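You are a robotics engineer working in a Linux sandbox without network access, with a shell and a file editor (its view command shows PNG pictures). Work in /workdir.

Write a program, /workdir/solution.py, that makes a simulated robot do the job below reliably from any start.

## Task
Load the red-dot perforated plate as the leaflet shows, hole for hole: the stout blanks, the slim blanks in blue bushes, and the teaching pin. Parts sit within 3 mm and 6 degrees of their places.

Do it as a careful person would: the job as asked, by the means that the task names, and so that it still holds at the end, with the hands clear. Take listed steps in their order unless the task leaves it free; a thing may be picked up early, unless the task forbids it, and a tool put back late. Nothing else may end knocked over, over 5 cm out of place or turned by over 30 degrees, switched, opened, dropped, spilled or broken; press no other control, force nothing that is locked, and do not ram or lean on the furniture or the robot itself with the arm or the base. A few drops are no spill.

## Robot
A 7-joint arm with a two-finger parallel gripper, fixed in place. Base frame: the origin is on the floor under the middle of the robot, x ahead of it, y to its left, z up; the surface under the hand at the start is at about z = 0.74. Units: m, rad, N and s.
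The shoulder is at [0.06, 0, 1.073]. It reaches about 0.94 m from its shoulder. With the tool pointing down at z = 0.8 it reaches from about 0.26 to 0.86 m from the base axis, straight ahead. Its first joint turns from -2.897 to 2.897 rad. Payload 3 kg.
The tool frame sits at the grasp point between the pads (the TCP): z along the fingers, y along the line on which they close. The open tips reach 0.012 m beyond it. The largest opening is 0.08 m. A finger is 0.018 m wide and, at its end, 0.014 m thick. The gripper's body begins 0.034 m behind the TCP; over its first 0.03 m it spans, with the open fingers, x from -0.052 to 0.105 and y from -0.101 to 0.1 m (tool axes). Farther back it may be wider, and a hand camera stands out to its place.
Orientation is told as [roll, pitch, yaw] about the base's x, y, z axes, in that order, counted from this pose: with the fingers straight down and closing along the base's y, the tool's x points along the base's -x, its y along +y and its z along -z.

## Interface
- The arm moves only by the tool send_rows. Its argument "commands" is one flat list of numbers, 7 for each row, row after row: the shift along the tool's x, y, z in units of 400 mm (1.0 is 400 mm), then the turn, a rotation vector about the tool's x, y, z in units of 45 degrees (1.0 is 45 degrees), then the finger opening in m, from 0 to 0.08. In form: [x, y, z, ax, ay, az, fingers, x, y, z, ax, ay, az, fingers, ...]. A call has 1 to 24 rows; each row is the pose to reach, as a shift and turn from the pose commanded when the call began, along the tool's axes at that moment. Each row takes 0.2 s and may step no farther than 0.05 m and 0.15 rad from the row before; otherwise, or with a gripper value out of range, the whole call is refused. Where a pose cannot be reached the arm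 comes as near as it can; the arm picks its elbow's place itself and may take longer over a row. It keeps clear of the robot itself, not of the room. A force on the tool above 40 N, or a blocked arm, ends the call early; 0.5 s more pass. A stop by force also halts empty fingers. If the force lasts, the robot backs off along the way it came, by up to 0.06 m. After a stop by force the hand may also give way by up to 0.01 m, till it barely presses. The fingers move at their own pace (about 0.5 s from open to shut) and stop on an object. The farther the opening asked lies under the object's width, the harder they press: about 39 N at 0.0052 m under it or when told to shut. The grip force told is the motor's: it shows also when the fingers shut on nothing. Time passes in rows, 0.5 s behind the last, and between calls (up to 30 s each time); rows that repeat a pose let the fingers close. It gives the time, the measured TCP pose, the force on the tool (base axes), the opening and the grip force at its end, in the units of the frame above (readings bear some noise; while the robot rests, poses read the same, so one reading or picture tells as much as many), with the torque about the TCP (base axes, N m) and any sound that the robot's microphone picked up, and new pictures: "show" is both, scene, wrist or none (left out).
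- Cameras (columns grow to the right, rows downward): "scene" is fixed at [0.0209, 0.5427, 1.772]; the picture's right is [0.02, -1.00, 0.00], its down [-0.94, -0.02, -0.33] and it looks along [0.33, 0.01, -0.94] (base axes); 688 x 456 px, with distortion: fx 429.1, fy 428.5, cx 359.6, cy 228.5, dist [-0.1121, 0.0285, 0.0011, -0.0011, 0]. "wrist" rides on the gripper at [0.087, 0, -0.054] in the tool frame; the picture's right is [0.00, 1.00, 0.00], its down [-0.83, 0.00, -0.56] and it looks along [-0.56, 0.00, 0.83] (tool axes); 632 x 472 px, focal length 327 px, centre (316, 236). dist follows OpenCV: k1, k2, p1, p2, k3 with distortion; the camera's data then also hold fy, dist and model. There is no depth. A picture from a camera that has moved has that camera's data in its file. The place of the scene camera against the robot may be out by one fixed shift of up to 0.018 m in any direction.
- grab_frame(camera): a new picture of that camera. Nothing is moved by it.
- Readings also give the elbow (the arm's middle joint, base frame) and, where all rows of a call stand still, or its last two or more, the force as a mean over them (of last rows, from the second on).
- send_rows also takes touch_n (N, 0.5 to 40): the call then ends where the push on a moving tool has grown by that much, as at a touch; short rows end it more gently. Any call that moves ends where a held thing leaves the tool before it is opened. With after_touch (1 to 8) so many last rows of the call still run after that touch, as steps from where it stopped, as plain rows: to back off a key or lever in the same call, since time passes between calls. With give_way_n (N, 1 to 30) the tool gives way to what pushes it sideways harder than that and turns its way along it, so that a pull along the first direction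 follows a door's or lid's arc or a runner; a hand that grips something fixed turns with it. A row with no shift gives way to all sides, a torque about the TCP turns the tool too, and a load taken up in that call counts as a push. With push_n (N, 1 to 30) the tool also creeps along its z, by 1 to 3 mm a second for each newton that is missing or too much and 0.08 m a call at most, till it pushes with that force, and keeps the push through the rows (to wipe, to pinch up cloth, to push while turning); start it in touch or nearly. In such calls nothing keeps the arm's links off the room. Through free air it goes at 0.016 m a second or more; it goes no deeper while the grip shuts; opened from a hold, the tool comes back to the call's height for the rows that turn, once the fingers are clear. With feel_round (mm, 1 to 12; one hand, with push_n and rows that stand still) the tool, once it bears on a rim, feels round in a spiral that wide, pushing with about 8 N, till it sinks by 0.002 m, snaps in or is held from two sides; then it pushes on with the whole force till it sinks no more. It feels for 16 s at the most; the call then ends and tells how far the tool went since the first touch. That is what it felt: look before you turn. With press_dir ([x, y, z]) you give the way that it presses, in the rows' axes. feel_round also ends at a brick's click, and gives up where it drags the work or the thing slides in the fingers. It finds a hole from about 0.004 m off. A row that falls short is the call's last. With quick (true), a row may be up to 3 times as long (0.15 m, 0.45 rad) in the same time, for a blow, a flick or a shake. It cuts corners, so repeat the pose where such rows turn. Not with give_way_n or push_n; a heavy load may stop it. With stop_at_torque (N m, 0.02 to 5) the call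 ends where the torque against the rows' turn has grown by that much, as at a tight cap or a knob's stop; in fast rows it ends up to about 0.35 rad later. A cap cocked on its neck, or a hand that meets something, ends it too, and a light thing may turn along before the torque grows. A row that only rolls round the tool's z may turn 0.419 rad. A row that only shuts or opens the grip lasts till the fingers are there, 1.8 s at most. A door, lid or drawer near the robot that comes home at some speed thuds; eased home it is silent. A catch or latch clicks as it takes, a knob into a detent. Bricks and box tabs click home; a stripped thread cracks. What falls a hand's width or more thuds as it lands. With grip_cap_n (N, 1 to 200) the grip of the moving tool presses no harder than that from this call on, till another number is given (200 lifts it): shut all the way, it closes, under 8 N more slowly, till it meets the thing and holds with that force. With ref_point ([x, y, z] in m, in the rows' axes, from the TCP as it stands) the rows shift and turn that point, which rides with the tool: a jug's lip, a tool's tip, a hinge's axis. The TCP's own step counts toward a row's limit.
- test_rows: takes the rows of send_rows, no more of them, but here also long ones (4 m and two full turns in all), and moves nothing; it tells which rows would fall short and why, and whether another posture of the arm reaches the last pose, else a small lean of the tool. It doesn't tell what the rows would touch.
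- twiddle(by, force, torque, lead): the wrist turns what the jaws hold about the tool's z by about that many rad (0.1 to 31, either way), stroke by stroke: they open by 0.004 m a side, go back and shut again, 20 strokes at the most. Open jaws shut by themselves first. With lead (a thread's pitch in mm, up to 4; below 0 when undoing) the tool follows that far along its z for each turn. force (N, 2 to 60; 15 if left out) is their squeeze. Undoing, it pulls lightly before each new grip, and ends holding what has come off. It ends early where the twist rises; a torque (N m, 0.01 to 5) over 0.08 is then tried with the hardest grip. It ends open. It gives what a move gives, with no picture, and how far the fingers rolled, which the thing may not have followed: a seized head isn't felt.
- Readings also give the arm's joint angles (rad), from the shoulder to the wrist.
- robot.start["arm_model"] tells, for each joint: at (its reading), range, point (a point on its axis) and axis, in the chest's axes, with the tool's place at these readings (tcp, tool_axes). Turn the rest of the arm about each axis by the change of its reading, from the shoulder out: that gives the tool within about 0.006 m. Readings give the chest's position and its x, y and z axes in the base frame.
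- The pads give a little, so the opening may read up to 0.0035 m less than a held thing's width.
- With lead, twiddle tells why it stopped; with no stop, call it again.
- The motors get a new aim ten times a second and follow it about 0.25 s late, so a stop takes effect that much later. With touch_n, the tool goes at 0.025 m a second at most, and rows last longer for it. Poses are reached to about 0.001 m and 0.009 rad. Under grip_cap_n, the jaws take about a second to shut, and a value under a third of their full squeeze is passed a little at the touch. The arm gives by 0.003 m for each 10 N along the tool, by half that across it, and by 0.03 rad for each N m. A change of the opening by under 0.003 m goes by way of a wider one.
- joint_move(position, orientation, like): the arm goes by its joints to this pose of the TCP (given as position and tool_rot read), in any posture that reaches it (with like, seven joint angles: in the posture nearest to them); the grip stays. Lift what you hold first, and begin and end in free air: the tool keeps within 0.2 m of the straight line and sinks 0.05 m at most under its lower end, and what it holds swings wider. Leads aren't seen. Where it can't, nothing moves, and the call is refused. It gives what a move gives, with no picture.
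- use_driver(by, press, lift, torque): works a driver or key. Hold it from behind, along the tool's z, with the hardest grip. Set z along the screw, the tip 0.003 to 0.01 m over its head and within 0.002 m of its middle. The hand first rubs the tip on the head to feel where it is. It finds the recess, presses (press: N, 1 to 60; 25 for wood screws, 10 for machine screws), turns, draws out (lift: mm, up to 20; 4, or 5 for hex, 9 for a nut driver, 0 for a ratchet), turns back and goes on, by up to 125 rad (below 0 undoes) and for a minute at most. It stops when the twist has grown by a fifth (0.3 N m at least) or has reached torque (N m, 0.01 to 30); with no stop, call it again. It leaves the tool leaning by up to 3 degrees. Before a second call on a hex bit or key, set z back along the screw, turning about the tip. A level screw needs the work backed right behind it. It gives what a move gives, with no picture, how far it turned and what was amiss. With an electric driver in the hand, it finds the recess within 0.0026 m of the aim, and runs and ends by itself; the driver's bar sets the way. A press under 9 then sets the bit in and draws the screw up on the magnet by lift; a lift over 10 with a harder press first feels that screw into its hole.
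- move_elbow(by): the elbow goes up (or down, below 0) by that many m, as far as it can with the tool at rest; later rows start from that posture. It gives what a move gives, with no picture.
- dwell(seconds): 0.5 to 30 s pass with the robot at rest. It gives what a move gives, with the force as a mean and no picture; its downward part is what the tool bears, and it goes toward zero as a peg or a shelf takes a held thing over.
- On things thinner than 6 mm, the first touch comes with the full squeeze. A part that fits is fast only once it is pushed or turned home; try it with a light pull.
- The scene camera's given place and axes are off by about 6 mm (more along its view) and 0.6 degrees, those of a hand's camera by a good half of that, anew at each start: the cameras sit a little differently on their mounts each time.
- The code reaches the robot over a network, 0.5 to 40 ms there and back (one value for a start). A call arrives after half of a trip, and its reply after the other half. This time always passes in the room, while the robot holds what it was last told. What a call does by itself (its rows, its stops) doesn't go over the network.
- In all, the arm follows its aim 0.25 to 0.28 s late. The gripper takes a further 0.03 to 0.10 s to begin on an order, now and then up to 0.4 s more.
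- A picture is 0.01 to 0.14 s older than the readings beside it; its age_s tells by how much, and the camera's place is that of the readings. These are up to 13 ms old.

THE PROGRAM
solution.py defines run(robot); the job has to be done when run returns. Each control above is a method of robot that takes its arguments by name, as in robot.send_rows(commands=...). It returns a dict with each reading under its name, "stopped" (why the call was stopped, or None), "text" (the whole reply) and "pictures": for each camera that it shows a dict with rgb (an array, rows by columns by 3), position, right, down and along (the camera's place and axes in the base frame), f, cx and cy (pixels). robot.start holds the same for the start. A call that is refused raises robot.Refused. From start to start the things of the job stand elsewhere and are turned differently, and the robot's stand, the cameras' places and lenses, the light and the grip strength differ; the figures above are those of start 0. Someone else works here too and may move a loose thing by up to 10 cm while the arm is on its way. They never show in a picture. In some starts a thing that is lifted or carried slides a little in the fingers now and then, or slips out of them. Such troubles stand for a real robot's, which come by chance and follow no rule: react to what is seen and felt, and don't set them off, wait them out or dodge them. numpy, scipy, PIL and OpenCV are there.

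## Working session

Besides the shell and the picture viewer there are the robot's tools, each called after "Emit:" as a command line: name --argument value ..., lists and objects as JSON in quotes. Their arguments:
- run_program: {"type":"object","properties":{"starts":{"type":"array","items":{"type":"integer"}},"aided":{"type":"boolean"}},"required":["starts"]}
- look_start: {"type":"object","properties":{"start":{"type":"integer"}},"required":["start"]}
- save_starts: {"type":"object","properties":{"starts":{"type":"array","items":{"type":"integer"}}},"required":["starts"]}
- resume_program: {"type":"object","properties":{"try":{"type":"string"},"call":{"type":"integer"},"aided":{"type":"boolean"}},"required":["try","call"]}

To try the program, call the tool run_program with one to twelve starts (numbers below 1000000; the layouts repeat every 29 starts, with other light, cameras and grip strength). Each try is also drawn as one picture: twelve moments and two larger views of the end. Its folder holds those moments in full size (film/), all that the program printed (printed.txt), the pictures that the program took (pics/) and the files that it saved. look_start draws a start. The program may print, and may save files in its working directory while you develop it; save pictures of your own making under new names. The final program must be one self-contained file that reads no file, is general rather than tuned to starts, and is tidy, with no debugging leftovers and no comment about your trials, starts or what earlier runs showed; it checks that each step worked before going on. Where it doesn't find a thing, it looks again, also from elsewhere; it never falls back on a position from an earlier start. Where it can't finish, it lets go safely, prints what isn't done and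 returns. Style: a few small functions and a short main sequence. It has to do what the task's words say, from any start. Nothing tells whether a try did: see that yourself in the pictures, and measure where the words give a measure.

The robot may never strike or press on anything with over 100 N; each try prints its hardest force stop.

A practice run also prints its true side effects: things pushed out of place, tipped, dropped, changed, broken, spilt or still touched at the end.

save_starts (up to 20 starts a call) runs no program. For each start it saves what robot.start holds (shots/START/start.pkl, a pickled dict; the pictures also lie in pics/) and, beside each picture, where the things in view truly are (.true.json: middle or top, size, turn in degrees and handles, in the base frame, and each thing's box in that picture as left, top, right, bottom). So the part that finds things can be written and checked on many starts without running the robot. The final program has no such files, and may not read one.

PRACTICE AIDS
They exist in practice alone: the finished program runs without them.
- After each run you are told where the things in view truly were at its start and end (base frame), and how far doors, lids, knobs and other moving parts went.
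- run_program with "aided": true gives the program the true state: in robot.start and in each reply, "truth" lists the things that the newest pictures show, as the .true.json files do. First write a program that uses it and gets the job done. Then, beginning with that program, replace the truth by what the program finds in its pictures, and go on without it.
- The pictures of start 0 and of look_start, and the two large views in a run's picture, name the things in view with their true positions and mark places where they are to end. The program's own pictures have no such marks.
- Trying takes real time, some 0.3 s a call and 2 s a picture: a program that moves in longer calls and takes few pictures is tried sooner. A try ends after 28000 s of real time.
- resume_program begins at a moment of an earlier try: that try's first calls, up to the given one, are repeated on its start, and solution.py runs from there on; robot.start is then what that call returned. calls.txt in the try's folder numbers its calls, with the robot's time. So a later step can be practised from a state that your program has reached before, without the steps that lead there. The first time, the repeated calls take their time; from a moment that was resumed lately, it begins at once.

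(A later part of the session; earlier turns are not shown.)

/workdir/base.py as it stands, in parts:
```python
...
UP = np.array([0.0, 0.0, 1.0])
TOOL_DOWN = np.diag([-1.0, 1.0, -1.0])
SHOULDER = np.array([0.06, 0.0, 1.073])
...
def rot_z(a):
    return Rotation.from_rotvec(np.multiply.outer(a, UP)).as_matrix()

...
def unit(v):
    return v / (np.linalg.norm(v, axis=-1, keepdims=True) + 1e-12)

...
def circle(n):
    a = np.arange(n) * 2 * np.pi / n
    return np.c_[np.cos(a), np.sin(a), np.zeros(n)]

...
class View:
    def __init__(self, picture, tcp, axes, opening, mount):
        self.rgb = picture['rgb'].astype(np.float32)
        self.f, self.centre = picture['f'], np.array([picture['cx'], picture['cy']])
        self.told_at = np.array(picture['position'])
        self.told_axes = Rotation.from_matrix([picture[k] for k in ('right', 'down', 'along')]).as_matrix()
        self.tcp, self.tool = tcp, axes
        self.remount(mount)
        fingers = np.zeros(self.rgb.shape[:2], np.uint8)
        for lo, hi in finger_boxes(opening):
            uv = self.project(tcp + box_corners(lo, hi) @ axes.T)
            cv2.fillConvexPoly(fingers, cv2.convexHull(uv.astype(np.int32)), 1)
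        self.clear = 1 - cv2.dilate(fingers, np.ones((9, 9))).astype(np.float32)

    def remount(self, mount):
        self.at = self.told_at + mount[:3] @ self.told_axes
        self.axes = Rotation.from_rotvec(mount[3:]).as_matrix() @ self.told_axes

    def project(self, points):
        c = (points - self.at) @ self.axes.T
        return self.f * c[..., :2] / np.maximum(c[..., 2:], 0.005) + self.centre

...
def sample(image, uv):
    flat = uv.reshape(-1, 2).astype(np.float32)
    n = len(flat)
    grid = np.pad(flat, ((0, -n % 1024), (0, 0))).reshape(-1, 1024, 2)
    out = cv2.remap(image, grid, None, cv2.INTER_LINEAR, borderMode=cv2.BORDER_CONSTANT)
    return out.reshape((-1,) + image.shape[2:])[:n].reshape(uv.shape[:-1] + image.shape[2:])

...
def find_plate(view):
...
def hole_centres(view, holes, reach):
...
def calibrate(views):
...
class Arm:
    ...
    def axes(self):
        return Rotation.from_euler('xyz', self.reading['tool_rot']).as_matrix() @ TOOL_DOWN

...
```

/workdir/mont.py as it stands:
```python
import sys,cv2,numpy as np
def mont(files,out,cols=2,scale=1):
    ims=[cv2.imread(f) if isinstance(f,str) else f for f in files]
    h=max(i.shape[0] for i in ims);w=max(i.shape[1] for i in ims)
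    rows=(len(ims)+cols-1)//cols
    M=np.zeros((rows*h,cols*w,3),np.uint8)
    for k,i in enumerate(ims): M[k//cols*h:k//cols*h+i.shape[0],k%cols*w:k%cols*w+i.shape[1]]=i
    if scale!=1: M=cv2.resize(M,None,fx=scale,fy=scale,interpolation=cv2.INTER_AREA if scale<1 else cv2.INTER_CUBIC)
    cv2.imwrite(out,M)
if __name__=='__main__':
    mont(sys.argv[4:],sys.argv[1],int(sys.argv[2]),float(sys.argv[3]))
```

View /workdir/tmp/a.png

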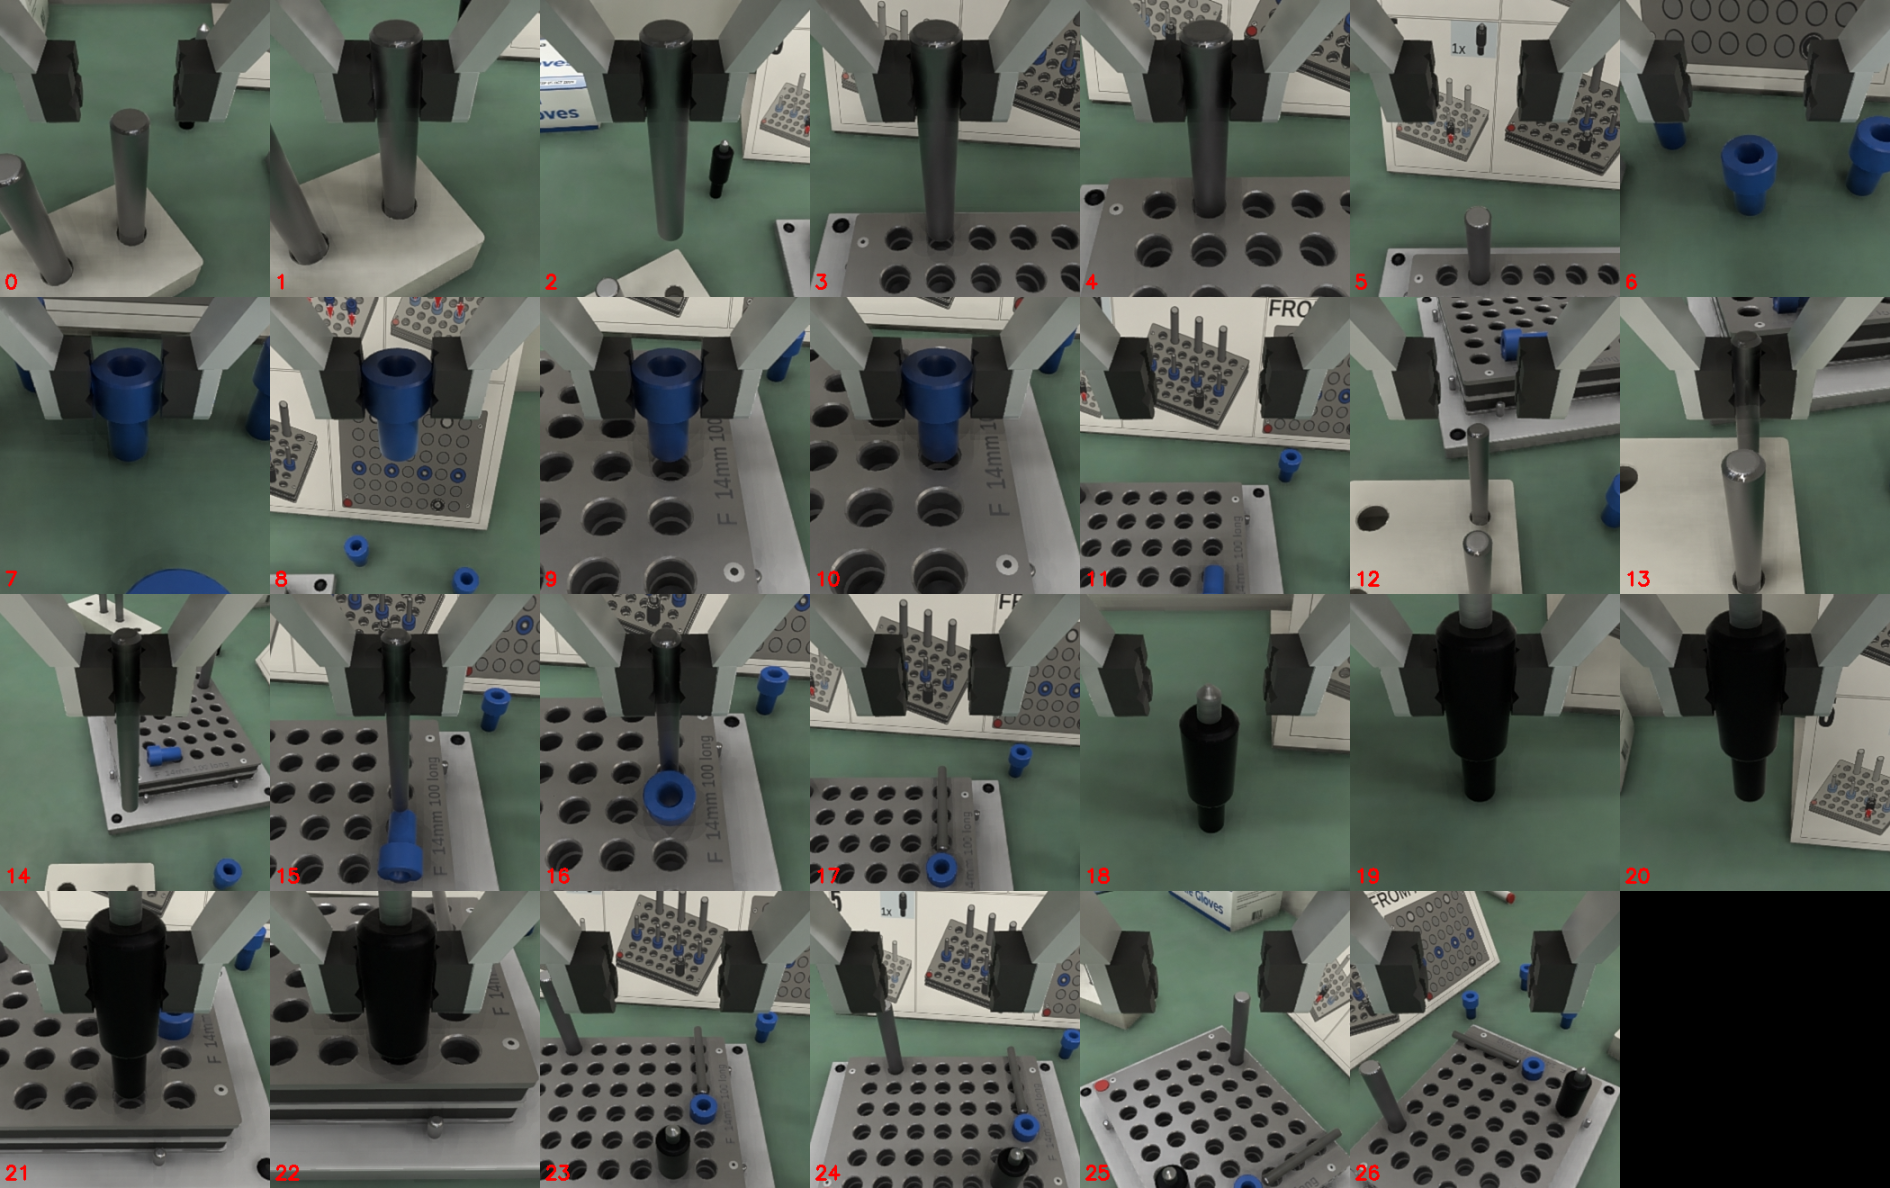

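```bash
cd /workdir && cat > see.py <<'E'
from base import *
from dataclasses import dataclass, replace

# convex pieces of each part, as rings (height above the foot, radius) in mm
PROFILES = {'stout': [[(0, 6), (1, 7), (99, 7), (100, 6)]],
            'slim': [[(0, 3.2), (0.8, 4), (79.2, 4), (80, 3.2)]],
            'bush': [[(0, 6), (1, 7), (22, 7)], [(22, 10.5), (33, 10.5)]],
            'pin': [[(0, 6), (1, 7), (25, 7)], [(25, 9.5), (26, 10.5), (64, 10.5), (67, 8)]]}
def lathe(pieces):
    return [np.concatenate([circle(32) * r + h * UP for h, r in rings]) / 1000 for rings in pieces]
SHAPES = {k: lathe(p) for k, p in PROFILES.items()}
INK = {'bush': [0, -1.5, 1.5], 'pin': [-0.3, -0.5, -0.2]}

@dataclass
class Body:
    kind: str
    at: np.ndarray
    axes: np.ndarray
    floor: float = 0.0
    score: float = 0.0

    def place(self, points):
        return self.at + points @ self.axes.T

    def moved(self, step):
        return replace(self, at=self.at + step[:3], axes=Rotation.from_rotvec(step[3:]).as_matrix() @ self.axes)

def outline(view, body):
    """Points of the body's silhouette that the view can show, with their outward normals in the picture."""
    points, normals, rims = [], [], []
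    for piece in SHAPES[body.kind]:
        corners = body.place(piece)
        flat = view.project(corners).astype(np.float32)
        a = cv2.convexHull(flat, returnPoints=False).ravel()
        b = np.roll(a, -1)
        length = np.linalg.norm(flat[b] - flat[a], axis=1) + 1e-9
        out = (flat[b] - flat[a]) @ [[0, -1], [1, 0]] / length[:, None]
        along = np.interp(np.arange(0.5, min(length.sum(), 3000), 2), np.r_[0, length.cumsum()], np.arange(len(a) + 1))
        k, t = along.astype(int), (along % 1)[:, None]
        points.append(corners[a[k]] * (1 - t) + corners[b[k]] * t)
        normals.append(out[k])
        rims.append((out, (out * flat[a]).sum(1)))
    points, normals = np.concatenate(points), np.concatenate(normals)
    uv = view.project(points)
    keep = (sample(view.clear, uv) > 0.99) & (points[:, 2] > body.floor)
    for out, limit in rims:
        keep &= ((uv + normals) @ out.T - limit).max(1) > 0
    return points[keep], normals[keep]

def contrast(kind, inside, outside):
    """How much a colour stands out from its neighbour, in the way that this kind of thing does."""
    step = inside - outside
    return (step @ np.float32(INK[kind])).clip(0) if kind in INK else np.linalg.norm(step, axis=-1) / 1.5

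def edges(view, body, reach):
    """For each point of the outline: the px to the edge in the picture, its strength, and its px for each move of the body."""
    points, normals = outline(view, body)
    offsets = np.arange(-reach - 1.5, reach + 1.6, 0.5)
    colour = sample(view.smooth, view.project(points)[:, None] + normals[:, None] * offsets[:, None])
    rise, offsets = contrast(body.kind, colour[:, :-2], colour[:, 2:]), offsets[1:-1]
    peak = (rise / (1 + (offsets / reach) ** 2))[:, 2:-2].argmax(1) + 2
    near = rise ** 3 * (abs(offsets - offsets[peak, None]) < 1.1) + 1e-9
    c = (points - view.at) @ view.axes.T
    push = view.f / c[:, 2:] * np.c_[normals, -(normals * c[:, :2]).sum(1) / c[:, 2]] @ view.axes
    strength = rise[np.arange(len(peak)), peak] / (0.04 * colour.mean((1, 2)) + 1.5)
    return near @ offsets / near.sum(1), strength ** 2 / (1 + strength ** 2), np.c_[push, np.cross(points - body.at, push)]

def fit(body, views, slack, reaches=(6, 4, 3, 2, 2)):
    """Moves the body onto its edges in the views; the columns of slack are its likely moves (shift, turn)."""
    x = np.zeros(slack.shape[1])
    for reach in reaches:
        miss, strength, moves = map(np.concatenate, zip(*[edges(v, body.moved(slack @ x), reach) for v in views]))
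        moves, step = moves @ slack, 0 * x
        for scale in (reach, reach / 2, reach / 4, reach / 4):
            weighted = moves.T * strength / (1 + ((miss - moves @ step) / scale) ** 2) ** 2
            step = np.linalg.solve(weighted @ moves + np.eye(len(x)), weighted @ miss - x)
        x += step
    agreement = strength / (1 + (miss - moves @ step) ** 4)
    return replace(body.moved(slack @ x), score=agreement.sum() / (len(miss) + 10))

def draw(view, bodies, zoom=4, pad=14, colour=(0,0,255)):
    pts=[view.project(outline(view,b)[0]) for b in bodies]; P=np.concatenate(pts)
    if not len(P): return np.zeros((10,10,3),np.uint8)
    lo=np.maximum(P.min(0)-pad,0).astype(int); hi=(P.max(0)+pad).astype(int)
    im=cv2.resize((view.rgb[lo[1]:hi[1],lo[0]:hi[0],::-1]*1.6).clip(0,255).astype(np.uint8),None,fx=zoom,fy=zoom,interpolation=cv2.INTER_CUBIC)
    for p in P: cv2.circle(im,tuple((((p-lo)+0.5)*zoom-0.5).round().astype(int).tolist()),1 if zoom>2 else 0,colour,-1)
    return im[::-1,::-1].copy()
E
python - <<'E'
import re
s=open('/workdir/base.py').read()
s=s.replace("        self.f, self.centre = picture['f']","        self.smooth = cv2.GaussianBlur(self.rgb, (0, 0), 0.7)\n        self.f, self.centre = picture['f']")
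s=s.replace("grid = np.pad(flat, ((0, -n % 1024), (0, 0)))","grid = np.pad(flat, ((0, 1024 - n % 1024), (0, 0)))")
open('/workdir/base.py','w').write(s)
E
cat > data.py <<'E'
import pickle
from see import *
np.set_printoptions(precision=4,suppress=True,linewidth=200)
KIND={'stout':'stout','slim':'slim','reducing':'bush','teaching':'pin'}
LEN={'stout':.1,'slim':.08,'bush':.033,'pin':.082}
def load(s):
    d=pickle.load(open(f'/workdir/runs/007_start{s}/log.pkl','rb'))
    V=[]
    for l in d['log']:
        v=View(l['pic'],l['tcp'],l['axes'],l['opening'],d['x'][:6]); v.tag=l['tag']; V.append(v)
    return V,d['truth'],d['x']
def load4():
    L=pickle.load(open('/workdir/runs/006_start4/log.pkl','rb'))[:27]
    m=np.array([-0.00194,0.00197,0.00822,0.00235,0.00151,-0.00249])
    return [View(g['pictures']['wrist'],np.array(r['position']),Rotation.from_euler('xyz',r['tool_rot']).as_matrix()@TOOL_DOWN,r['opening'],m) for r,g in L]
E
cat > t7.py <<'E'
from data import *
from mont import mont
V=load4()
ims=[]
for i,k,h in [(2,'stout',.088),(3,'stout',.088),(8,'bush',.0316),(9,'bush',.0316),(14,'slim',.07),(20,'pin',.057),(21,'pin',.057),(18,'pin',.0877),(6,'bush',.0628)]:
    v=V[i]; b=Body(k,v.tcp-h*UP,np.eye(3))
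    f=fit(b,[v],np.diag([.003,.003,.003,.0,.0,0]),(10,6,4,3,2,2))
    print(i,k,(f.at-b.at)*1000,f.score)
    ims.append(draw(v,[f]))
mont(ims,'tmp/a.png',5,0.9)
E
python t7.py
```

```text
2 stout [ 2.6349  0.4006 -0.7054] 0.8153092949362013
3 stout [ 3.4543  0.4993 -0.6755] 0.7668551557859021
8 bush [ 2.4825  0.5401 -0.9125] 0.7134654872431033
9 bush [ 1.9613  0.5083 -0.4657] 0.7231587846769438
14 slim [ 0.5324  0.5261 -0.4114] 0.8656698388800075
20 pin [ 2.7964  0.2561 -3.0508] 0.5724940083755874
21 pin [ 3.0613  0.1324 -3.4612] 0.5655004482938609
18 pin [3.441  0.1198 2.2662] 0.7595183837097055
6 bush [ 0.3059  0.0458 -0.8313] 0.811776270779222
```

View /workdir/tmp/a.png

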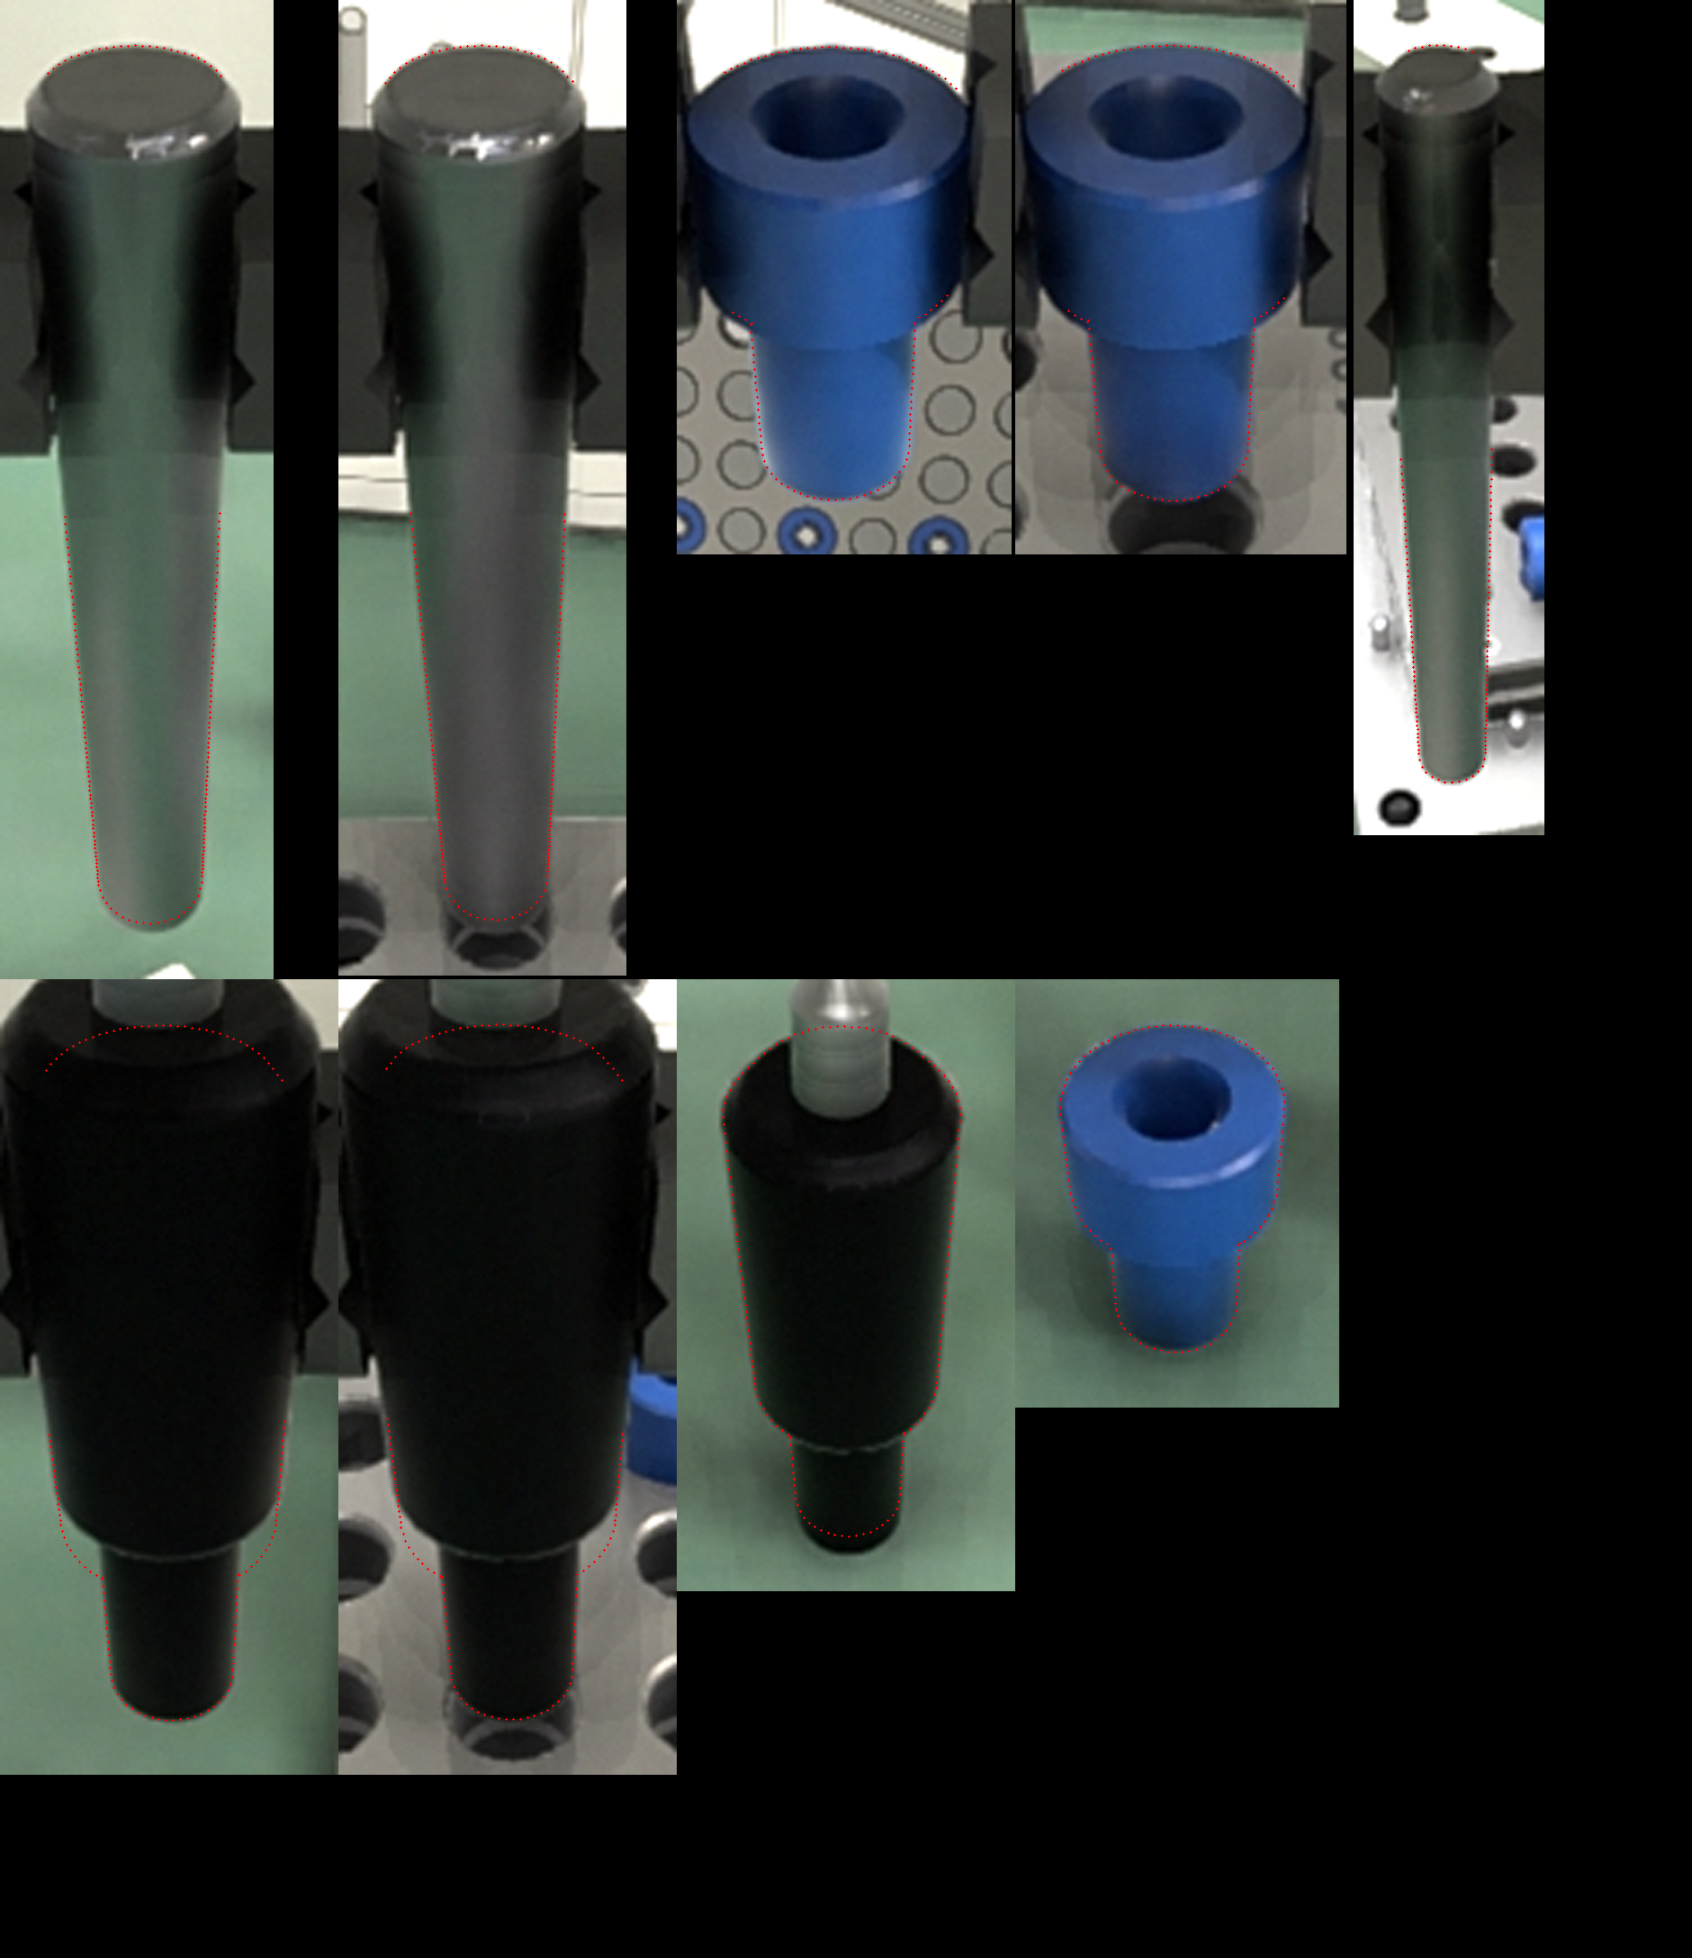

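```bash
cd /workdir && cat > t8.py <<'E'
from data import *
import see,sys
from mont import mont
mk={'stout':(lambda r,c,e:[[(0,r-c),(c,r),(100-e,r),(100,r-e)]],[6.9,1,1]),
 'slim':(lambda r,c,e:[[(0,r-c),(c,r),(80-e,r),(80,r-e)]],[3.9,.8,.8]),
 'bush':(lambda r,c,h,R,H:[[(0,r-c),(c,r),(h,r)],[(h,R),(H-.5,R),(H,R-.5)]],[6.9,1,22,10.5,33]),
 'pin':(lambda r,c,h,R,H,e,g:[[(0,r-c),(c,r),(h,r)],[(h,R-g),(h+g,R),(H-e,R),(H,R-e)]],[6.9,1,27,10.5,69,2,1])}
groups={k:[] for k in mk}
for s in (2,9,11,21,22,24):
    V,T,x=load(s)
    for t in T:
        k=KIND.get(t['name'].split()[0])
        if not k or t['tilt']: continue
        c=np.array(t['centre']); z={'stout':.746,'slim':.746}.get(k,.74)
        vs=[v for v in V if np.linalg.norm(v.at-c)<0.31 and len(outline(v,Body(k,np.r_[c[:2],z],np.eye(3)))[0])>25]
        if len(vs)>=2: groups[k].append([vs[:5],Body(k,np.r_[c[:2],z],np.eye(3),floor=.772 if z>.741 else 0),s,c])
V=load4()
for k,ids,h in [('stout',[2,3],.088),('bush',[8,9],.0316),('slim',[14],.07),('pin',[20,21],.0572)]:
    for i in ids: groups[k].append([[V[i]],Body(k,V[i].tcp-h*UP+[.001,0,0],np.eye(3)),4,V[i].tcp])
for k,i in [('stout',0),('bush',6),('pin',18)]:
    groups[k].append([[V[i]],Body(k,np.r_[V[i].tcp[:2],.746 if k=='stout' else .74],np.eye(3),floor=.772 if k=='stout' else 0),4,V[i].tcp])
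for k,(f,p) in mk.items():
    p=np.array(p,float); G=groups[k][-14:]
    for it in range(3):
        see.SHAPES[k]=lathe(f(*p)); obs=[]
        for g in G:
            g[1]=fit(g[1],g[0],np.diag([.003,.003,.0003,0,0,0]))
            for v in g[0]:
                P,N=outline(v,g[1]); m,s,_=edges(v,g[1],4 if it==0 else 2); obs.append((g,v,(v.project(P)+N*m[:,None])[s>.6]))
        def res(x):
            sh=lathe(f(*x[:len(p)])); out=[x[len(p):].reshape(-1,3)[:,2]/0.1]
            for g,v,uv in obs:
                j=[q is g for q in G].index(True); b=g[1].moved(np.r_[x[len(p)+3*j:][:3]/1000,0,0,0]); d=[]
                for piece in sh:
                    fl=v.project(b.place(piece)); a=cv2.convexHull(fl.astype(np.float32),returnPoints=False).ravel()
                    n=unit((fl[np.roll(a,-1)]-fl[a])@[[0,-1],[1,0]]); d.append((uv@n.T-(n*fl[a]).sum(1)).max(1))
                out.append(np.min(d,0))
            return np.concatenate(out)
        r=least_squares(res,np.r_[p,np.zeros(3*len(G))],loss='cauchy',f_scale=.3,max_nfev=12,diff_step=None); p=r.x[:len(p)]
        print(k,len(G),p,np.median(abs(r.fun)),flush=True)
    see.SHAPES[k]=lathe(f(*p))
    for g in groups[k]:
        b=fit(g[1],g[0],np.diag([.003,.003,.003,0,0,0])); print('   ',g[2],len(g[0]),(b.at[:2]-g[3][:2])*1000,round(b.at[2],4),round(b.score,2))
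E
time python t8.py
```

```text
stout 14 [6.7077 1.775  1.1477] 0.26700653914971895
stout 14 [6.7079 1.5851 1.056 ] 0.21923750421105126
stout 14 [6.7079 1.6651 1.0049] 0.21024346430385776
    2 4 [-0.3035 -0.8345] 0.7453 0.69
    2 4 [ 0.0279 -0.8209] 0.7461 0.69
    2 5 [ 0.3409 -0.74  ] 0.7443 0.75
    9 3 [ 0.0984 -0.2341] 0.746 0.77
    9 4 [ 0.7554 -0.6879] 0.7455 0.73
    9 5 [ 0.43   -0.1081] 0.7457 0.74
    11 4 [-0.173   0.7907] 0.7456 0.73
    11 4 [-0.4145  0.2936] 0.7453 0.71
    11 5 [0.0813 0.7384] 0.7457 0.73
    21 2 [ 0.5796 -0.1368] 0.7465 0.73
    21 2 [0.1164 0.6233] 0.7463 0.67
    21 2 [-0.3471  0.1695] 0.7465 0.73
    22 4 [ 1.0674 -0.447 ] 0.745 0.73
    22 4 [ 0.2951 -0.448 ] 0.7453 0.7
    22 5 [ 0.5285 -0.3403] 0.7447 0.66
    24 2 [-0.1994 -0.3994] 0.7445 0.75
    24 2 [ 0.1819 -0.4929] 0.7445 0.76
    24 2 [-1.0251 -1.9141] 0.7467 0.65
    4 1 [-0.1162  0.3402] 0.8729 0.87
    4 1 [-0.2586  0.415 ] 0.7877 0.78
    4 1 [ 1.6512 -0.276 ] 0.7474 0.76
slim 14 [3.7961 2.0651 2.2782] 0.3595959878791781
slim 14 [3.7896 3.6904 2.3023] 0.307413811253312
slim 14 [3.7836 4.4172 2.421 ] 0.30217669952237713
    2 5 [-0.4092 -0.4233] 0.7473 0.7
    2 4 [-0.1569 -0.636 ] 0.7449 0.66
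    2 2 [ 1.1739 -0.4744] 0.742 0.6
    2 2 [1.7737 0.0088] 0.7443 0.71
    9 5 [ 0.5211 -0.6018] 0.7476 0.7
    9 4 [-0.0449 -0.7365] 0.7461 0.66
    9 2 [-0.3663 -0.6829] 0.7468 0.64
    9 2 [-1.    -0.122] 0.7461 0.69
    11 4 [-0.477   0.2968] 0.7464 0.72
    11 4 [-0.731   0.8025] 0.7477 0.75
    11 3 [-0.8872  1.3883] 0.747 0.69
    11 3 [-0.7121  0.3936] 0.7452 0.72
    21 5 [0.2502 0.1609] 0.745 0.53
    21 3 [ 0.7278 -0.2758] 0.7439 0.61
    21 3 [ 0.1619 -0.6845] 0.7414 0.63
    21 2 [-2.1036 -1.6903] 0.7448 0.6
    22 4 [0.1265 0.097 ] 0.7467 0.74
    22 4 [ 0.2687 -0.3185] 0.7459 0.75
    22 3 [ 0.3985 -0.3694] 0.7449 0.68
    22 2 [-0.452 -0.771] 0.7455 0.74
    24 5 [ 0.1336 -0.3302] 0.7472 0.83
    24 5 [ 0.1544 -0.5423] 0.7476 0.72
    24 5 [-0.4231 -0.2041] 0.7472 0.73
    24 5 [-0.2676  0.3277] 0.7464 0.72
    4 1 [-0.2377 -3.7516] 0.8918 0.84
bush 14 [ 6.8219  1.7292 21.5977 10.3672 33.1058] 0.23296069590000457
bush 14 [ 6.8103  1.7968 21.5157 10.3372 33.188 ] 0.12544205610646486
bush 14 [ 6.8056  1.8159 21.4749 10.324  33.1983] 0.12442321675462154
    2 5 [-0.544  -0.2261] 0.7404 0.82
    9 4 [-0.5451 -0.3312] 0.7409 0.85
    9 5 [ 0.1386 -0.6609] 0.7402 0.84
    9 2 [ 0.1823 -0.9257] 0.7401 0.84
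    11 2 [-0.2212  0.4029] 0.7397 0.86
    11 2 [-1.0162  0.6368] 0.7398 0.86
    11 2 [-0.7848  1.0058] 0.7401 0.87
    11 2 [-0.8051  1.6445] 0.7402 0.84
    21 3 [ 0.0658 -0.3588] 0.738 0.79
    21 4 [0.5614 1.7319] 0.7387 0.69
    21 5 [-1.0415 -1.047 ] 0.7388 0.72
    22 4 [0.107  0.3267] 0.7406 0.85
    22 2 [-0.2221 -0.2897] 0.7398 0.87
    24 3 [-0.5341 -0.4527] 0.7398 0.86
    24 5 [-0.0399 -0.5843] 0.7397 0.86
    24 2 [ 0.474  -0.0764] 0.7395 0.85
    4 1 [0.4182 0.5064] 0.9273 0.76
    4 1 [-0.0027  0.4667] 0.7867 0.78
    4 1 [-1.3938  0.0058] 0.741 0.86
pin 8 [ 6.657   1.4064 21.6873 10.1085 69.4584  1.8591  8.4483] 0.18150487694435924
pin 8 [ 6.6465  1.4351 26.1391 10.0945 69.6104  1.9191  4.0657] 0.1490352508482573
pin 8 [ 6.6453  1.4739 25.313  10.0902 69.5986  1.8902  4.9124] 0.14509575590375334
    2 2 [-0.2459 -0.99  ] 0.7407 0.82
    9 2 [ 0.4242 -0.553 ] 0.7397 0.86
    21 5 [-1.3734  1.8833] 0.7399 0.89
    22 3 [ 0.927  -0.3247] 0.7399 0.89
    24 4 [0.0286 0.1698] 0.7399 0.9
    4 1 [-0.6146  0.1826] 0.903 0.81
    4 1 [-0.5407  0.1023] 0.7862 0.76
    4 1 [0.6295 0.0499] 0.7414 0.84
real	1m33.986s
user	1m44.934s
sys	0m2.030s
```

```bash
cd /workdir && cat > t9.py <<'E'
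from data import *
for s in (21,11,24):
    V,T,x=load(s); d=pickle.load(open(f'/workdir/runs/007_start{s}/log.pkl','rb'))
    print(s,x,{k:v for k,v in d['log'][0]['pic'].items() if k!='rgb'})
    for v,l in zip(V[:13],d['log']):
        holes=x[6:9]+HOLES@rot_z(x[9]).T
        f=hole_centres(v,holes,.003)
        if len(f)<8: continue
        uv=np.array(list(f.values())); H=HOLES[list(f)]
        r=least_squares(lambda y:(v.project(np.r_[y[:2],x[8]]+H@rot_z(y[2]).T)-uv).ravel(),x[[6,7,9]],x_scale=.001,loss='soft_l1',f_scale=.3)
        tp=[(t['centre'],t['yaw']) for t in l['truth'] if 'plate' in t['name']]
        print('  ',v.tag,len(f),(r.x-x[[6,7,9]])*1000,r.fun.std().round(3),l['pic']['age_s'],tp, (v.told_at-v.tcp)@v.tool*1000)
E
python t9.py; grep -n "" runs/007_start21/calls.txt | head -12 | cut -c1-200
```

```text
21 [-0.0014  0.003   0.0045  0.0005  0.0032 -0.0109  0.509   0.4883  0.7785  5.4852] {'position': array([0.4237, 0.1367, 1.1623]), 'right': array([-0.359 ,  0.9334,  0.003 ]), 'down': array([0.8217, 0.3145, 0.4753]), 'along': array([ 0.4428,  0.1731, -0.8798]), 'f': 327.2, 'cx': 316.0, 'cy': 236.0, 'age_s': 0.106}
   calib 42 [-0.1273 -0.3168 -0.4749] 0.204 0.133 [([0.509, 0.488, 0.767], -45.0)] [ 86.4044   0.0512 -53.5233]
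   calib 42 [0.001  0.1389 0.6048] 0.108 0.117 [([0.509, 0.488, 0.767], -45.0)] [ 86.6208   0.716  -53.6688]
   calib 41 [ 0.2256 -0.1044  0.8054] 0.122 0.133 [([0.509, 0.488, 0.767], -45.0)] [ 86.7817   0.49   -53.4588]
   calib 38 [ 0.1715 -0.1543 -0.9701] 0.168 0.127 [([0.509, 0.488, 0.767], -45.0)] [ 86.1538   0.2544 -53.7053]
   calib 42 [-0.1052 -0.1007 -2.1827] 0.174 0.128 [([0.509, 0.488, 0.767], -45.0)] [ 86.5951  -0.1424 -53.7737]
   calib 42 [-0.593   0.5955  2.8277] 0.105 0.137 [([0.509, 0.488, 0.767], -45.0)] [ 86.5721  -0.4654 -53.6063]
   calib 42 [ 0.1171  0.1482 -0.5898] 0.158 0.105 [([0.509, 0.488, 0.767], -45.0)] [ 86.8527  -0.048  -53.6285]
   survey 39 [-0.1475 -0.8764  2.5335] 0.117 0.13 [([0.509, 0.488, 0.767], -45.0)] [ 86.2231  -0.2047 -53.6909]
   survey 32 [ 0.4795 -0.877   1.413 ] 0.136 0.132 [([0.509, 0.488, 0.767], -45.0)] [ 86.2006   0.1225 -53.6172]
   survey 9 [2.2803 0.1971 0.936 ] 0.165 0.115 [([0.509, 0.488, 0.767], -45.0)] [ 85.9836  -0.1017 -53.7419]
11 [-0.0005  0.0009  0.0005 -0.0001  0.0088 -0.0058  0.5084  0.4885  0.7793  5.4945] {'position': array([0.3328, 0.2784, 1.1633]), 'right': array([-0.7106,  0.7035,  0.0036]), 'down': array([0.6188, 0.6226, 0.4789]), 'along': array([ 0.3346,  0.3426, -0.8779]), 'f': 327.2, 'cx': 316.0, 'cy': 236.0, 'age_s': 0.021}
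   search 32 [ 0.1975 -0.3256  0.0458] 0.109 0.021 [([0.509, 0.488, 0.767], -45.0)] [ 86.3998   0.5594 -53.5021]
   calib 42 [-0.2176 -0.0439  0.1429] 0.157 0.042 [([0.509, 0.488, 0.767], -45.0)] [ 86.7552   0.8054 -53.4878]
   calib 42 [ 0.2214  0.0613 -1.1726] 0.141 0.045 [([0.509, 0.488, 0.767], -45.0)] [ 87.1465   0.3352 -53.7726]
   calib 42 [ 0.0538 -0.0277  1.301 ] 0.162 0.029 [([0.509, 0.488, 0.767], -45.0)] [ 87.3161   0.0971 -53.7499]
   calib 42 [ 0.0204 -0.2217 -1.9012] 0.122 0.043 [([0.509, 0.488, 0.767], -45.0)] [ 86.7898   0.4164 -53.7659]
   calib 42 [-0.1808  0.0402 -0.6936] 0.149 0.029 [([0.509, 0.488, 0.767], -45.0)] [ 86.2521  -0.2456 -53.5276]
   calib 42 [0.1323 0.0205 0.919 ] 0.111 0.029 [([0.509, 0.488, 0.767], -45.0)] [ 86.168   -0.4735 -53.7147]
   calib 42 [-0.067   0.144   0.6611] 0.172 0.041 [([0.509, 0.488, 0.767], -45.0)] [ 86.6242  -0.7361 -53.7008]
   survey 42 [-0.4062 -0.9767 -0.3948] 0.14 0.031 [([0.509, 0.488, 0.767], -45.0)] [ 86.2185   0.2627 -53.6619]
   survey 42 [ 0.389  -0.3467  0.2226] 0.085 0.038 [([0.509, 0.488, 0.767], -45.0)] [ 86.4569   0.1619 -53.8009]
   survey 41 [0.1805 0.0862 0.1808] 0.111 0.037 [([0.509, 0.488, 0.767], -45.0)] [ 86.8654   0.602  -53.5334]
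24 [-0.0011 -0.0011 -0.0071  0.0019  0.0016  0.0011  0.4735  0.523   0.7793  5.4999] {'position': array([0.3578, 0.2503, 1.1627]), 'right': array([-0.6436,  0.7654,  0.0047]), 'down': array([0.6734, 0.5633, 0.4787]), 'along': array([ 0.3637,  0.3113, -0.8779]), 'f': 327.2, 'cx': 316.0, 'cy': 236.0, 'age_s': 0.047}
   search 21 [ 0.4233 -0.7248 -0.1225] 0.142 0.047 [([0.474, 0.523, 0.767], -45.0)] [ 86.9469  -0.4156 -53.7528]
   calib 42 [ 0.1898  0.1169 -0.6488] 0.158 0.036 [([0.474, 0.523, 0.767], -45.0)] [ 87.2723  -0.1823 -53.6337]
   calib 42 [0.061  0.1439 0.899 ] 0.135 0.049 [([0.474, 0.523, 0.767], -45.0)] [ 86.4947  -0.5461 -53.8488]
   calib 42 [-0.2305  0.1259  0.4307] 0.2 0.042 [([0.474, 0.523, 0.767], -45.0)] [ 86.4971  -0.5689 -53.546 ]
   calib 42 [ 0.0814 -0.2407 -1.3004] 0.107 0.033 [([0.474, 0.523, 0.767], -45.0)] [ 87.4857  -0.3168 -53.7654]
   calib 42 [-0.1845  0.2121 -0.144 ] 0.109 0.023 [([0.474, 0.523, 0.767], -45.0)] [ 86.6546   0.4171 -53.6744]
   calib 42 [-0.0664 -0.2177  0.9797] 0.097 0.026 [([0.474, 0.523, 0.767], -45.0)] [ 87.1375   0.3732 -53.3523]
   calib 42 [-0.0521 -0.0375 -0.0544] 0.116 0.048 [([0.474, 0.523, 0.767], -45.0)] [ 86.0813   0.6413 -54.0074]
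   survey 42 [ 0.4127  0.5012 -0.8879] 0.106 0.026 [([0.474, 0.523, 0.767], -45.0)] [ 87.1376  -0.3836 -53.7899]
   survey 40 [-0.2578  0.0847 -0.0701] 0.095 0.02 [([0.474, 0.523, 0.767], -45.0)] [ 87.2032  -0.1294 -53.517 ]
   survey 41 [-0.4276 -0.0036  0.3404] 0.11 0.025 [([0.474, 0.523, 0.767], -45.0)] [ 86.9687  -0.2797 -53.769 ]
1:1 1.6 s send_rows
2:2 1.6 s grab_frame
3:3 5.1 s send_rows
4:4 5.1 s grab_frame
5:5 8.8 s send_rows
6:6 8.8 s grab_frame
7:7 11.0 s send_rows
8:8 11.0 s grab_frame
9:9 14.7 s send_rows
10:10 14.7 s grab_frame
11:11 17.7 s send_rows
12:12 17.7 s grab_frame
```

```bash
cd /workdir && cat > t10.py <<'E'
from data import *
for s in (21,11):
    V,T,x=load(s)
    for v in V[:13]:
        print(v.tag,(v.told_at-v.tcp-v.tool@[.087,0,-.054])*1000, Rotation.from_matrix(v.told_axes@v.tool).as_rotvec()*1000)
for v in load4()[:12]: print((v.told_at-v.tcp-v.tool@[.087,0,-.054])*1000, Rotation.from_matrix(v.told_axes@v.tool).as_rotvec()*1000)
for s in range(6):
    d=pickle.load(open(f'shots/{s}/start.pkl','rb')); p=d['pictures']['wrist']
    v=View(p,np.array(d['position']),Rotation.from_euler('xyz',d['tool_rot']).as_matrix()@TOOL_DOWN,.08,np.zeros(6)); print(s,(v.told_at-v.tcp)@v.tool*1000,Rotation.from_matrix(v.told_axes@v.tool).as_rotvec()*1000)
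E
python t10.py
```

```text
search [ 0.5453  0.7591 -0.3775] [  467.0753   468.7556 -1519.9106]
calib [ 0.2529  0.3498 -0.6311] [  469.1139   467.831  -1519.8019]
calib [ 0.5958  0.4407 -0.4658] [  467.7424   465.9675 -1521.2608]
calib [ 0.4789  0.2486 -0.5381] [  468.9854   468.1573 -1519.7895]
calib [ 0.3933  0.8173 -0.2122] [  466.7724   466.848  -1521.1794]
calib [-0.1788  0.3905 -0.2258] [  467.8186   468.7621 -1520.2496]
calib [ 0.2107  0.4577 -0.5484] [  468.0029   467.1071 -1519.7947]
calib [-0.0436  0.0369 -0.3984] [  467.2494   467.0771 -1521.1436]
survey [ 0.8517  0.4167 -0.4298] [  468.8114   467.6042 -1519.4399]
survey [ 0.4777  0.5511 -0.4573] [  468.1948   468.9642 -1518.7359]
survey [ 0.3856  0.6063 -0.5333] [  468.2012   468.1741 -1519.4351]
survey [ 0.8635  0.3947 -0.4568] [  466.6906   467.8474 -1520.1208]
survey [ 0.4286  0.7362 -0.9309] [  467.8107   468.9089 -1519.4066]
search [-0.0126  0.7842 -0.5532] [  469.1984   466.743  -1520.3616]
calib [-0.5384  0.6007 -0.5658] [  468.7654   467.3951 -1519.0412]
calib [ 0.0223  0.407  -0.1392] [  466.4153   466.5452 -1521.2416]
calib [-0.1883  0.2711 -0.2509] [  466.1854   466.9459 -1518.6581]
calib [-0.1553  0.4508 -0.2121] [  468.8436   467.267  -1520.0937]
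calib [-0.3374  0.7102 -0.4739] [  470.3261   468.6919 -1518.9855]
calib [-0.0728  0.7552 -0.6499] [  470.3344   468.3748 -1519.6096]
calib [-0.4709  0.6263 -0.3983] [  467.3947   469.4975 -1519.1143]
survey [-0.7471  1.3261 -0.1822] [  469.4032   467.0088 -1518.2189]
survey [ 0.0541  0.7466 -0.4835] [  467.1047   466.983  -1520.1473]
survey [ 0.2091  0.4731 -0.3053] [  469.5305   467.0099 -1520.3093]
survey [-0.273   0.5381 -0.4839] [  468.1953   466.5322 -1518.3658]
survey [ 0.1558  0.5621 -0.2837] [  468.1984   465.5785 -1519.3737]
[ 1.1998  0.326  -0.2   ] [  467.4764   468.6033 -1517.9575]
[ 0.9998  0.126  -0.3   ] [  468.6087   468.3497 -1517.6506]
[ 0.8  0.4 -0.4] [  467.286   469.022 -1519.414]
[ 0.9  0.5 -0.1] [  467.5982   469.0303 -1519.5063]
[ 0.8998  0.126  -0.2   ] [  467.4872   468.7132 -1517.8804]
[ 1.   0.5 -0.3] [  467.1339   469.2206 -1519.0861]
[ 0.8998  0.226  -0.3   ] [  467.3955   468.6451 -1517.6541]
[ 1.1  0.4 -0.5] [  467.0525   469.1392 -1519.5243]
[ 0.9  0.6 -0.5] [  467.3155   469.0515 -1519.1824]
[ 0.8  0.6 -0.4] [  467.3405   469.1758 -1519.3272]
[ 1.   0.2 -0.3] [  467.4877   469.5511 -1519.2845]
[ 0.7  0.2 -0.4] [  467.7473   470.2373 -1519.1649]
0 [ 87.2   0.2 -54. ] [  468.3213   468.1693 -1518.441 ]
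1 [ 87.1  -0.1 -53.6] [  466.7796   469.6203 -1519.4373]
2 [ 86.8  -0.2 -53.8] [  467.432    467.8821 -1520.8632]
3 [ 86.5   0.5 -53.5] [  466.1131   466.8438 -1520.9462]
4 [ 86.3   0.7 -53.7] [  467.4608   468.4136 -1519.0905]
5 [ 86.2  -0.4 -53.5] [  469.6178   467.6302 -1519.8918]
```

```bash
cd /workdir && cat > t11.py <<'E'
from data import *
for s in (2,9,11,21,22,24):
  for mode in (0,1):
    V,T,x=load(s)
    V=[v for v in V if find_plate(v)[0]>.8]
    if mode:
        for v in V: v.told_at=v.tcp+v.tool@[.0867,0,-.0536]
    for v in V: v.remount(np.zeros(6))
    x,*r=calibrate(V); E=[]
    for v in V:
        holes=x[6:9]+HOLES@rot_z(x[9]).T
        f=hole_centres(v,holes,.003)
        if len(f)<20: continue
        uv=np.array(list(f.values())); H=HOLES[list(f)]
        q=least_squares(lambda y:(v.project(np.r_[y[:2],x[8]]+H@rot_z(y[2]).T)-uv).ravel(),x[[6,7,9]],x_scale=.001,loss='soft_l1',f_scale=.3)
        E.append((q.x-x[[6,7,9]])*1000)
    print(s,mode,len(V),x,round(r[0],3),np.std(E,0),[t['centre'] for t in T if 'plate' in t['name']],flush=True)
E
python t11.py
```

```text
2 0 15 [-0.0015 -0.0024 -0.0007 -0.0041 -0.0088  0.0033  0.5441  0.4519  0.7801  5.4969] 0.284 [0.1992 0.2198 0.6905] [[0.544, 0.453, 0.767]]
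2 1 15 [-0.0013 -0.0025 -0.0002 -0.0044 -0.0081  0.003   0.5444  0.4525  0.7796  5.4964] 0.267 [0.1812 0.1711 0.6994] [[0.544, 0.453, 0.767]]
9 0 12 [ 0.0015  0.0017 -0.0007 -0.0004 -0.0086 -0.0025  0.655   0.0847  0.7796  4.7115] 0.23 [0.115  0.1988 0.7706] [[0.655, 0.085, 0.767]]
9 1 12 [ 0.0015  0.0014 -0.0006  0.0009 -0.0084 -0.0031  0.6548  0.0849  0.7795  4.7109] 0.258 [0.2007 0.2366 0.8982] [[0.655, 0.085, 0.767]]
11 0 13 [-0.0006  0.0006  0.0004  0.0013  0.0085 -0.0029  0.5084  0.4885  0.7792  5.4974] 0.238 [0.1916 0.1442 1.0045] [[0.509, 0.488, 0.767]]
11 1 13 [-0.0007  0.0005  0.0001  0.0017  0.0084 -0.0018  0.5087  0.488   0.7796  5.4984] 0.198 [0.1347 0.1228 0.9832] [[0.509, 0.488, 0.767]]
21 0 13 [-0.0026  0.0036  0.0038 -0.002  -0.002  -0.001   0.509   0.4883  0.7785  5.4965] 0.446 [0.2777 0.3827 1.549 ] [[0.509, 0.488, 0.767]]
21 1 13 [-0.0021  0.0035  0.004  -0.0011 -0.0005 -0.0021  0.5088  0.4879  0.7784  5.4949] 0.45 [0.3    0.3284 1.693 ] [[0.509, 0.488, 0.767]]
22 0 14 [ 0.0003 -0.0004  0.0054 -0.0031 -0.0035  0.0019  0.4529 -0.4741  0.7794  3.9265] 0.285 [0.2558 0.1866 0.8191] [[0.453, -0.474, 0.767]]
22 1 14 [ 0.0003 -0.0001  0.0058 -0.0042 -0.0032  0.0025  0.4528 -0.4738  0.779   3.927 ] 0.225 [0.2152 0.1371 0.8508] [[0.453, -0.474, 0.767]]
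24 0 14 [-0.0011 -0.0011 -0.0071  0.0017  0.0017 -0.0013  0.4735  0.523   0.7793  5.4973] 0.251 [0.2617 0.2478 0.7595] [[0.474, 0.523, 0.767]]
24 1 14 [-0.001  -0.0013 -0.0071  0.0027  0.002  -0.0011  0.4736  0.5236  0.7792  5.4973] 0.252 [0.256  0.22   0.8099] [[0.474, 0.523, 0.767]]
```

```bash
cd /workdir && cat > lay.py <<'E'
import json,glob,numpy as np
from base import *
def layout(s):
    T={}
    for f in glob.glob(f'/workdir/shots/{s}/**/*.true.json',recursive=True):
        d=json.load(open(f))
        for t in (d if isinstance(d,list) else d.get('things',d)): T[t['name'],tuple(t['centre'])]=t
    return list(T.values())
if __name__=='__main__':
    np.set_printoptions(precision=3,suppress=True,linewidth=200)
    im=np.full((600,1200,3),255,np.uint8); col={'stout':(0,0,0),'slim':(120,120,120),'reducing':(255,0,0),'teaching':(0,0,255)}
    for s in range(29):
        T=layout(s); P=[t for t in T if 'plate' in t['name']]
        if not P: print(s,'no plate',len(T)); continue
        c=np.array(P[0]['centre']); R=rot_z(np.radians(P[0]['yaw']))
        print(s,len(T),end='; ')
        for t in T:
            k=t['name'].split()[0]; q=(np.array(t['centre'])-c)@R
            if k in col: cv2.circle(im,(int(600+q[0]*1000),int(250-q[1]*1000)),4,col[k],-1)
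        q=(SHOULDER-c)@R; cv2.circle(im,(int(600+q[0]*1000),590),4,(0,160,0),-1)
    cv2.rectangle(im,(480,155),(720,345),(0,0,0),1)
    for u in range(0,1200,100): cv2.line(im,(u,0),(u,8),(0,0,0))
    cv2.imwrite('tmp/a.png',im)
E
python lay.py
```

```text
0 no plate 12
1 no plate 13
2 14; 3 14; 4 no plate 13
5 14; 6 14; 7 14; 8 14; 9 no plate 13
10 no plate 13
11 no plate 12
12 14; 13 14; 14 no plate 12
15 no plate 13
16 no plate 13
17 15; 18 14; 19 14; 20 14; 21 14; 22 no plate 13
23 14; 24 no plate 12
25 14; 26 no plate 13
27 14; 28 14; 
```

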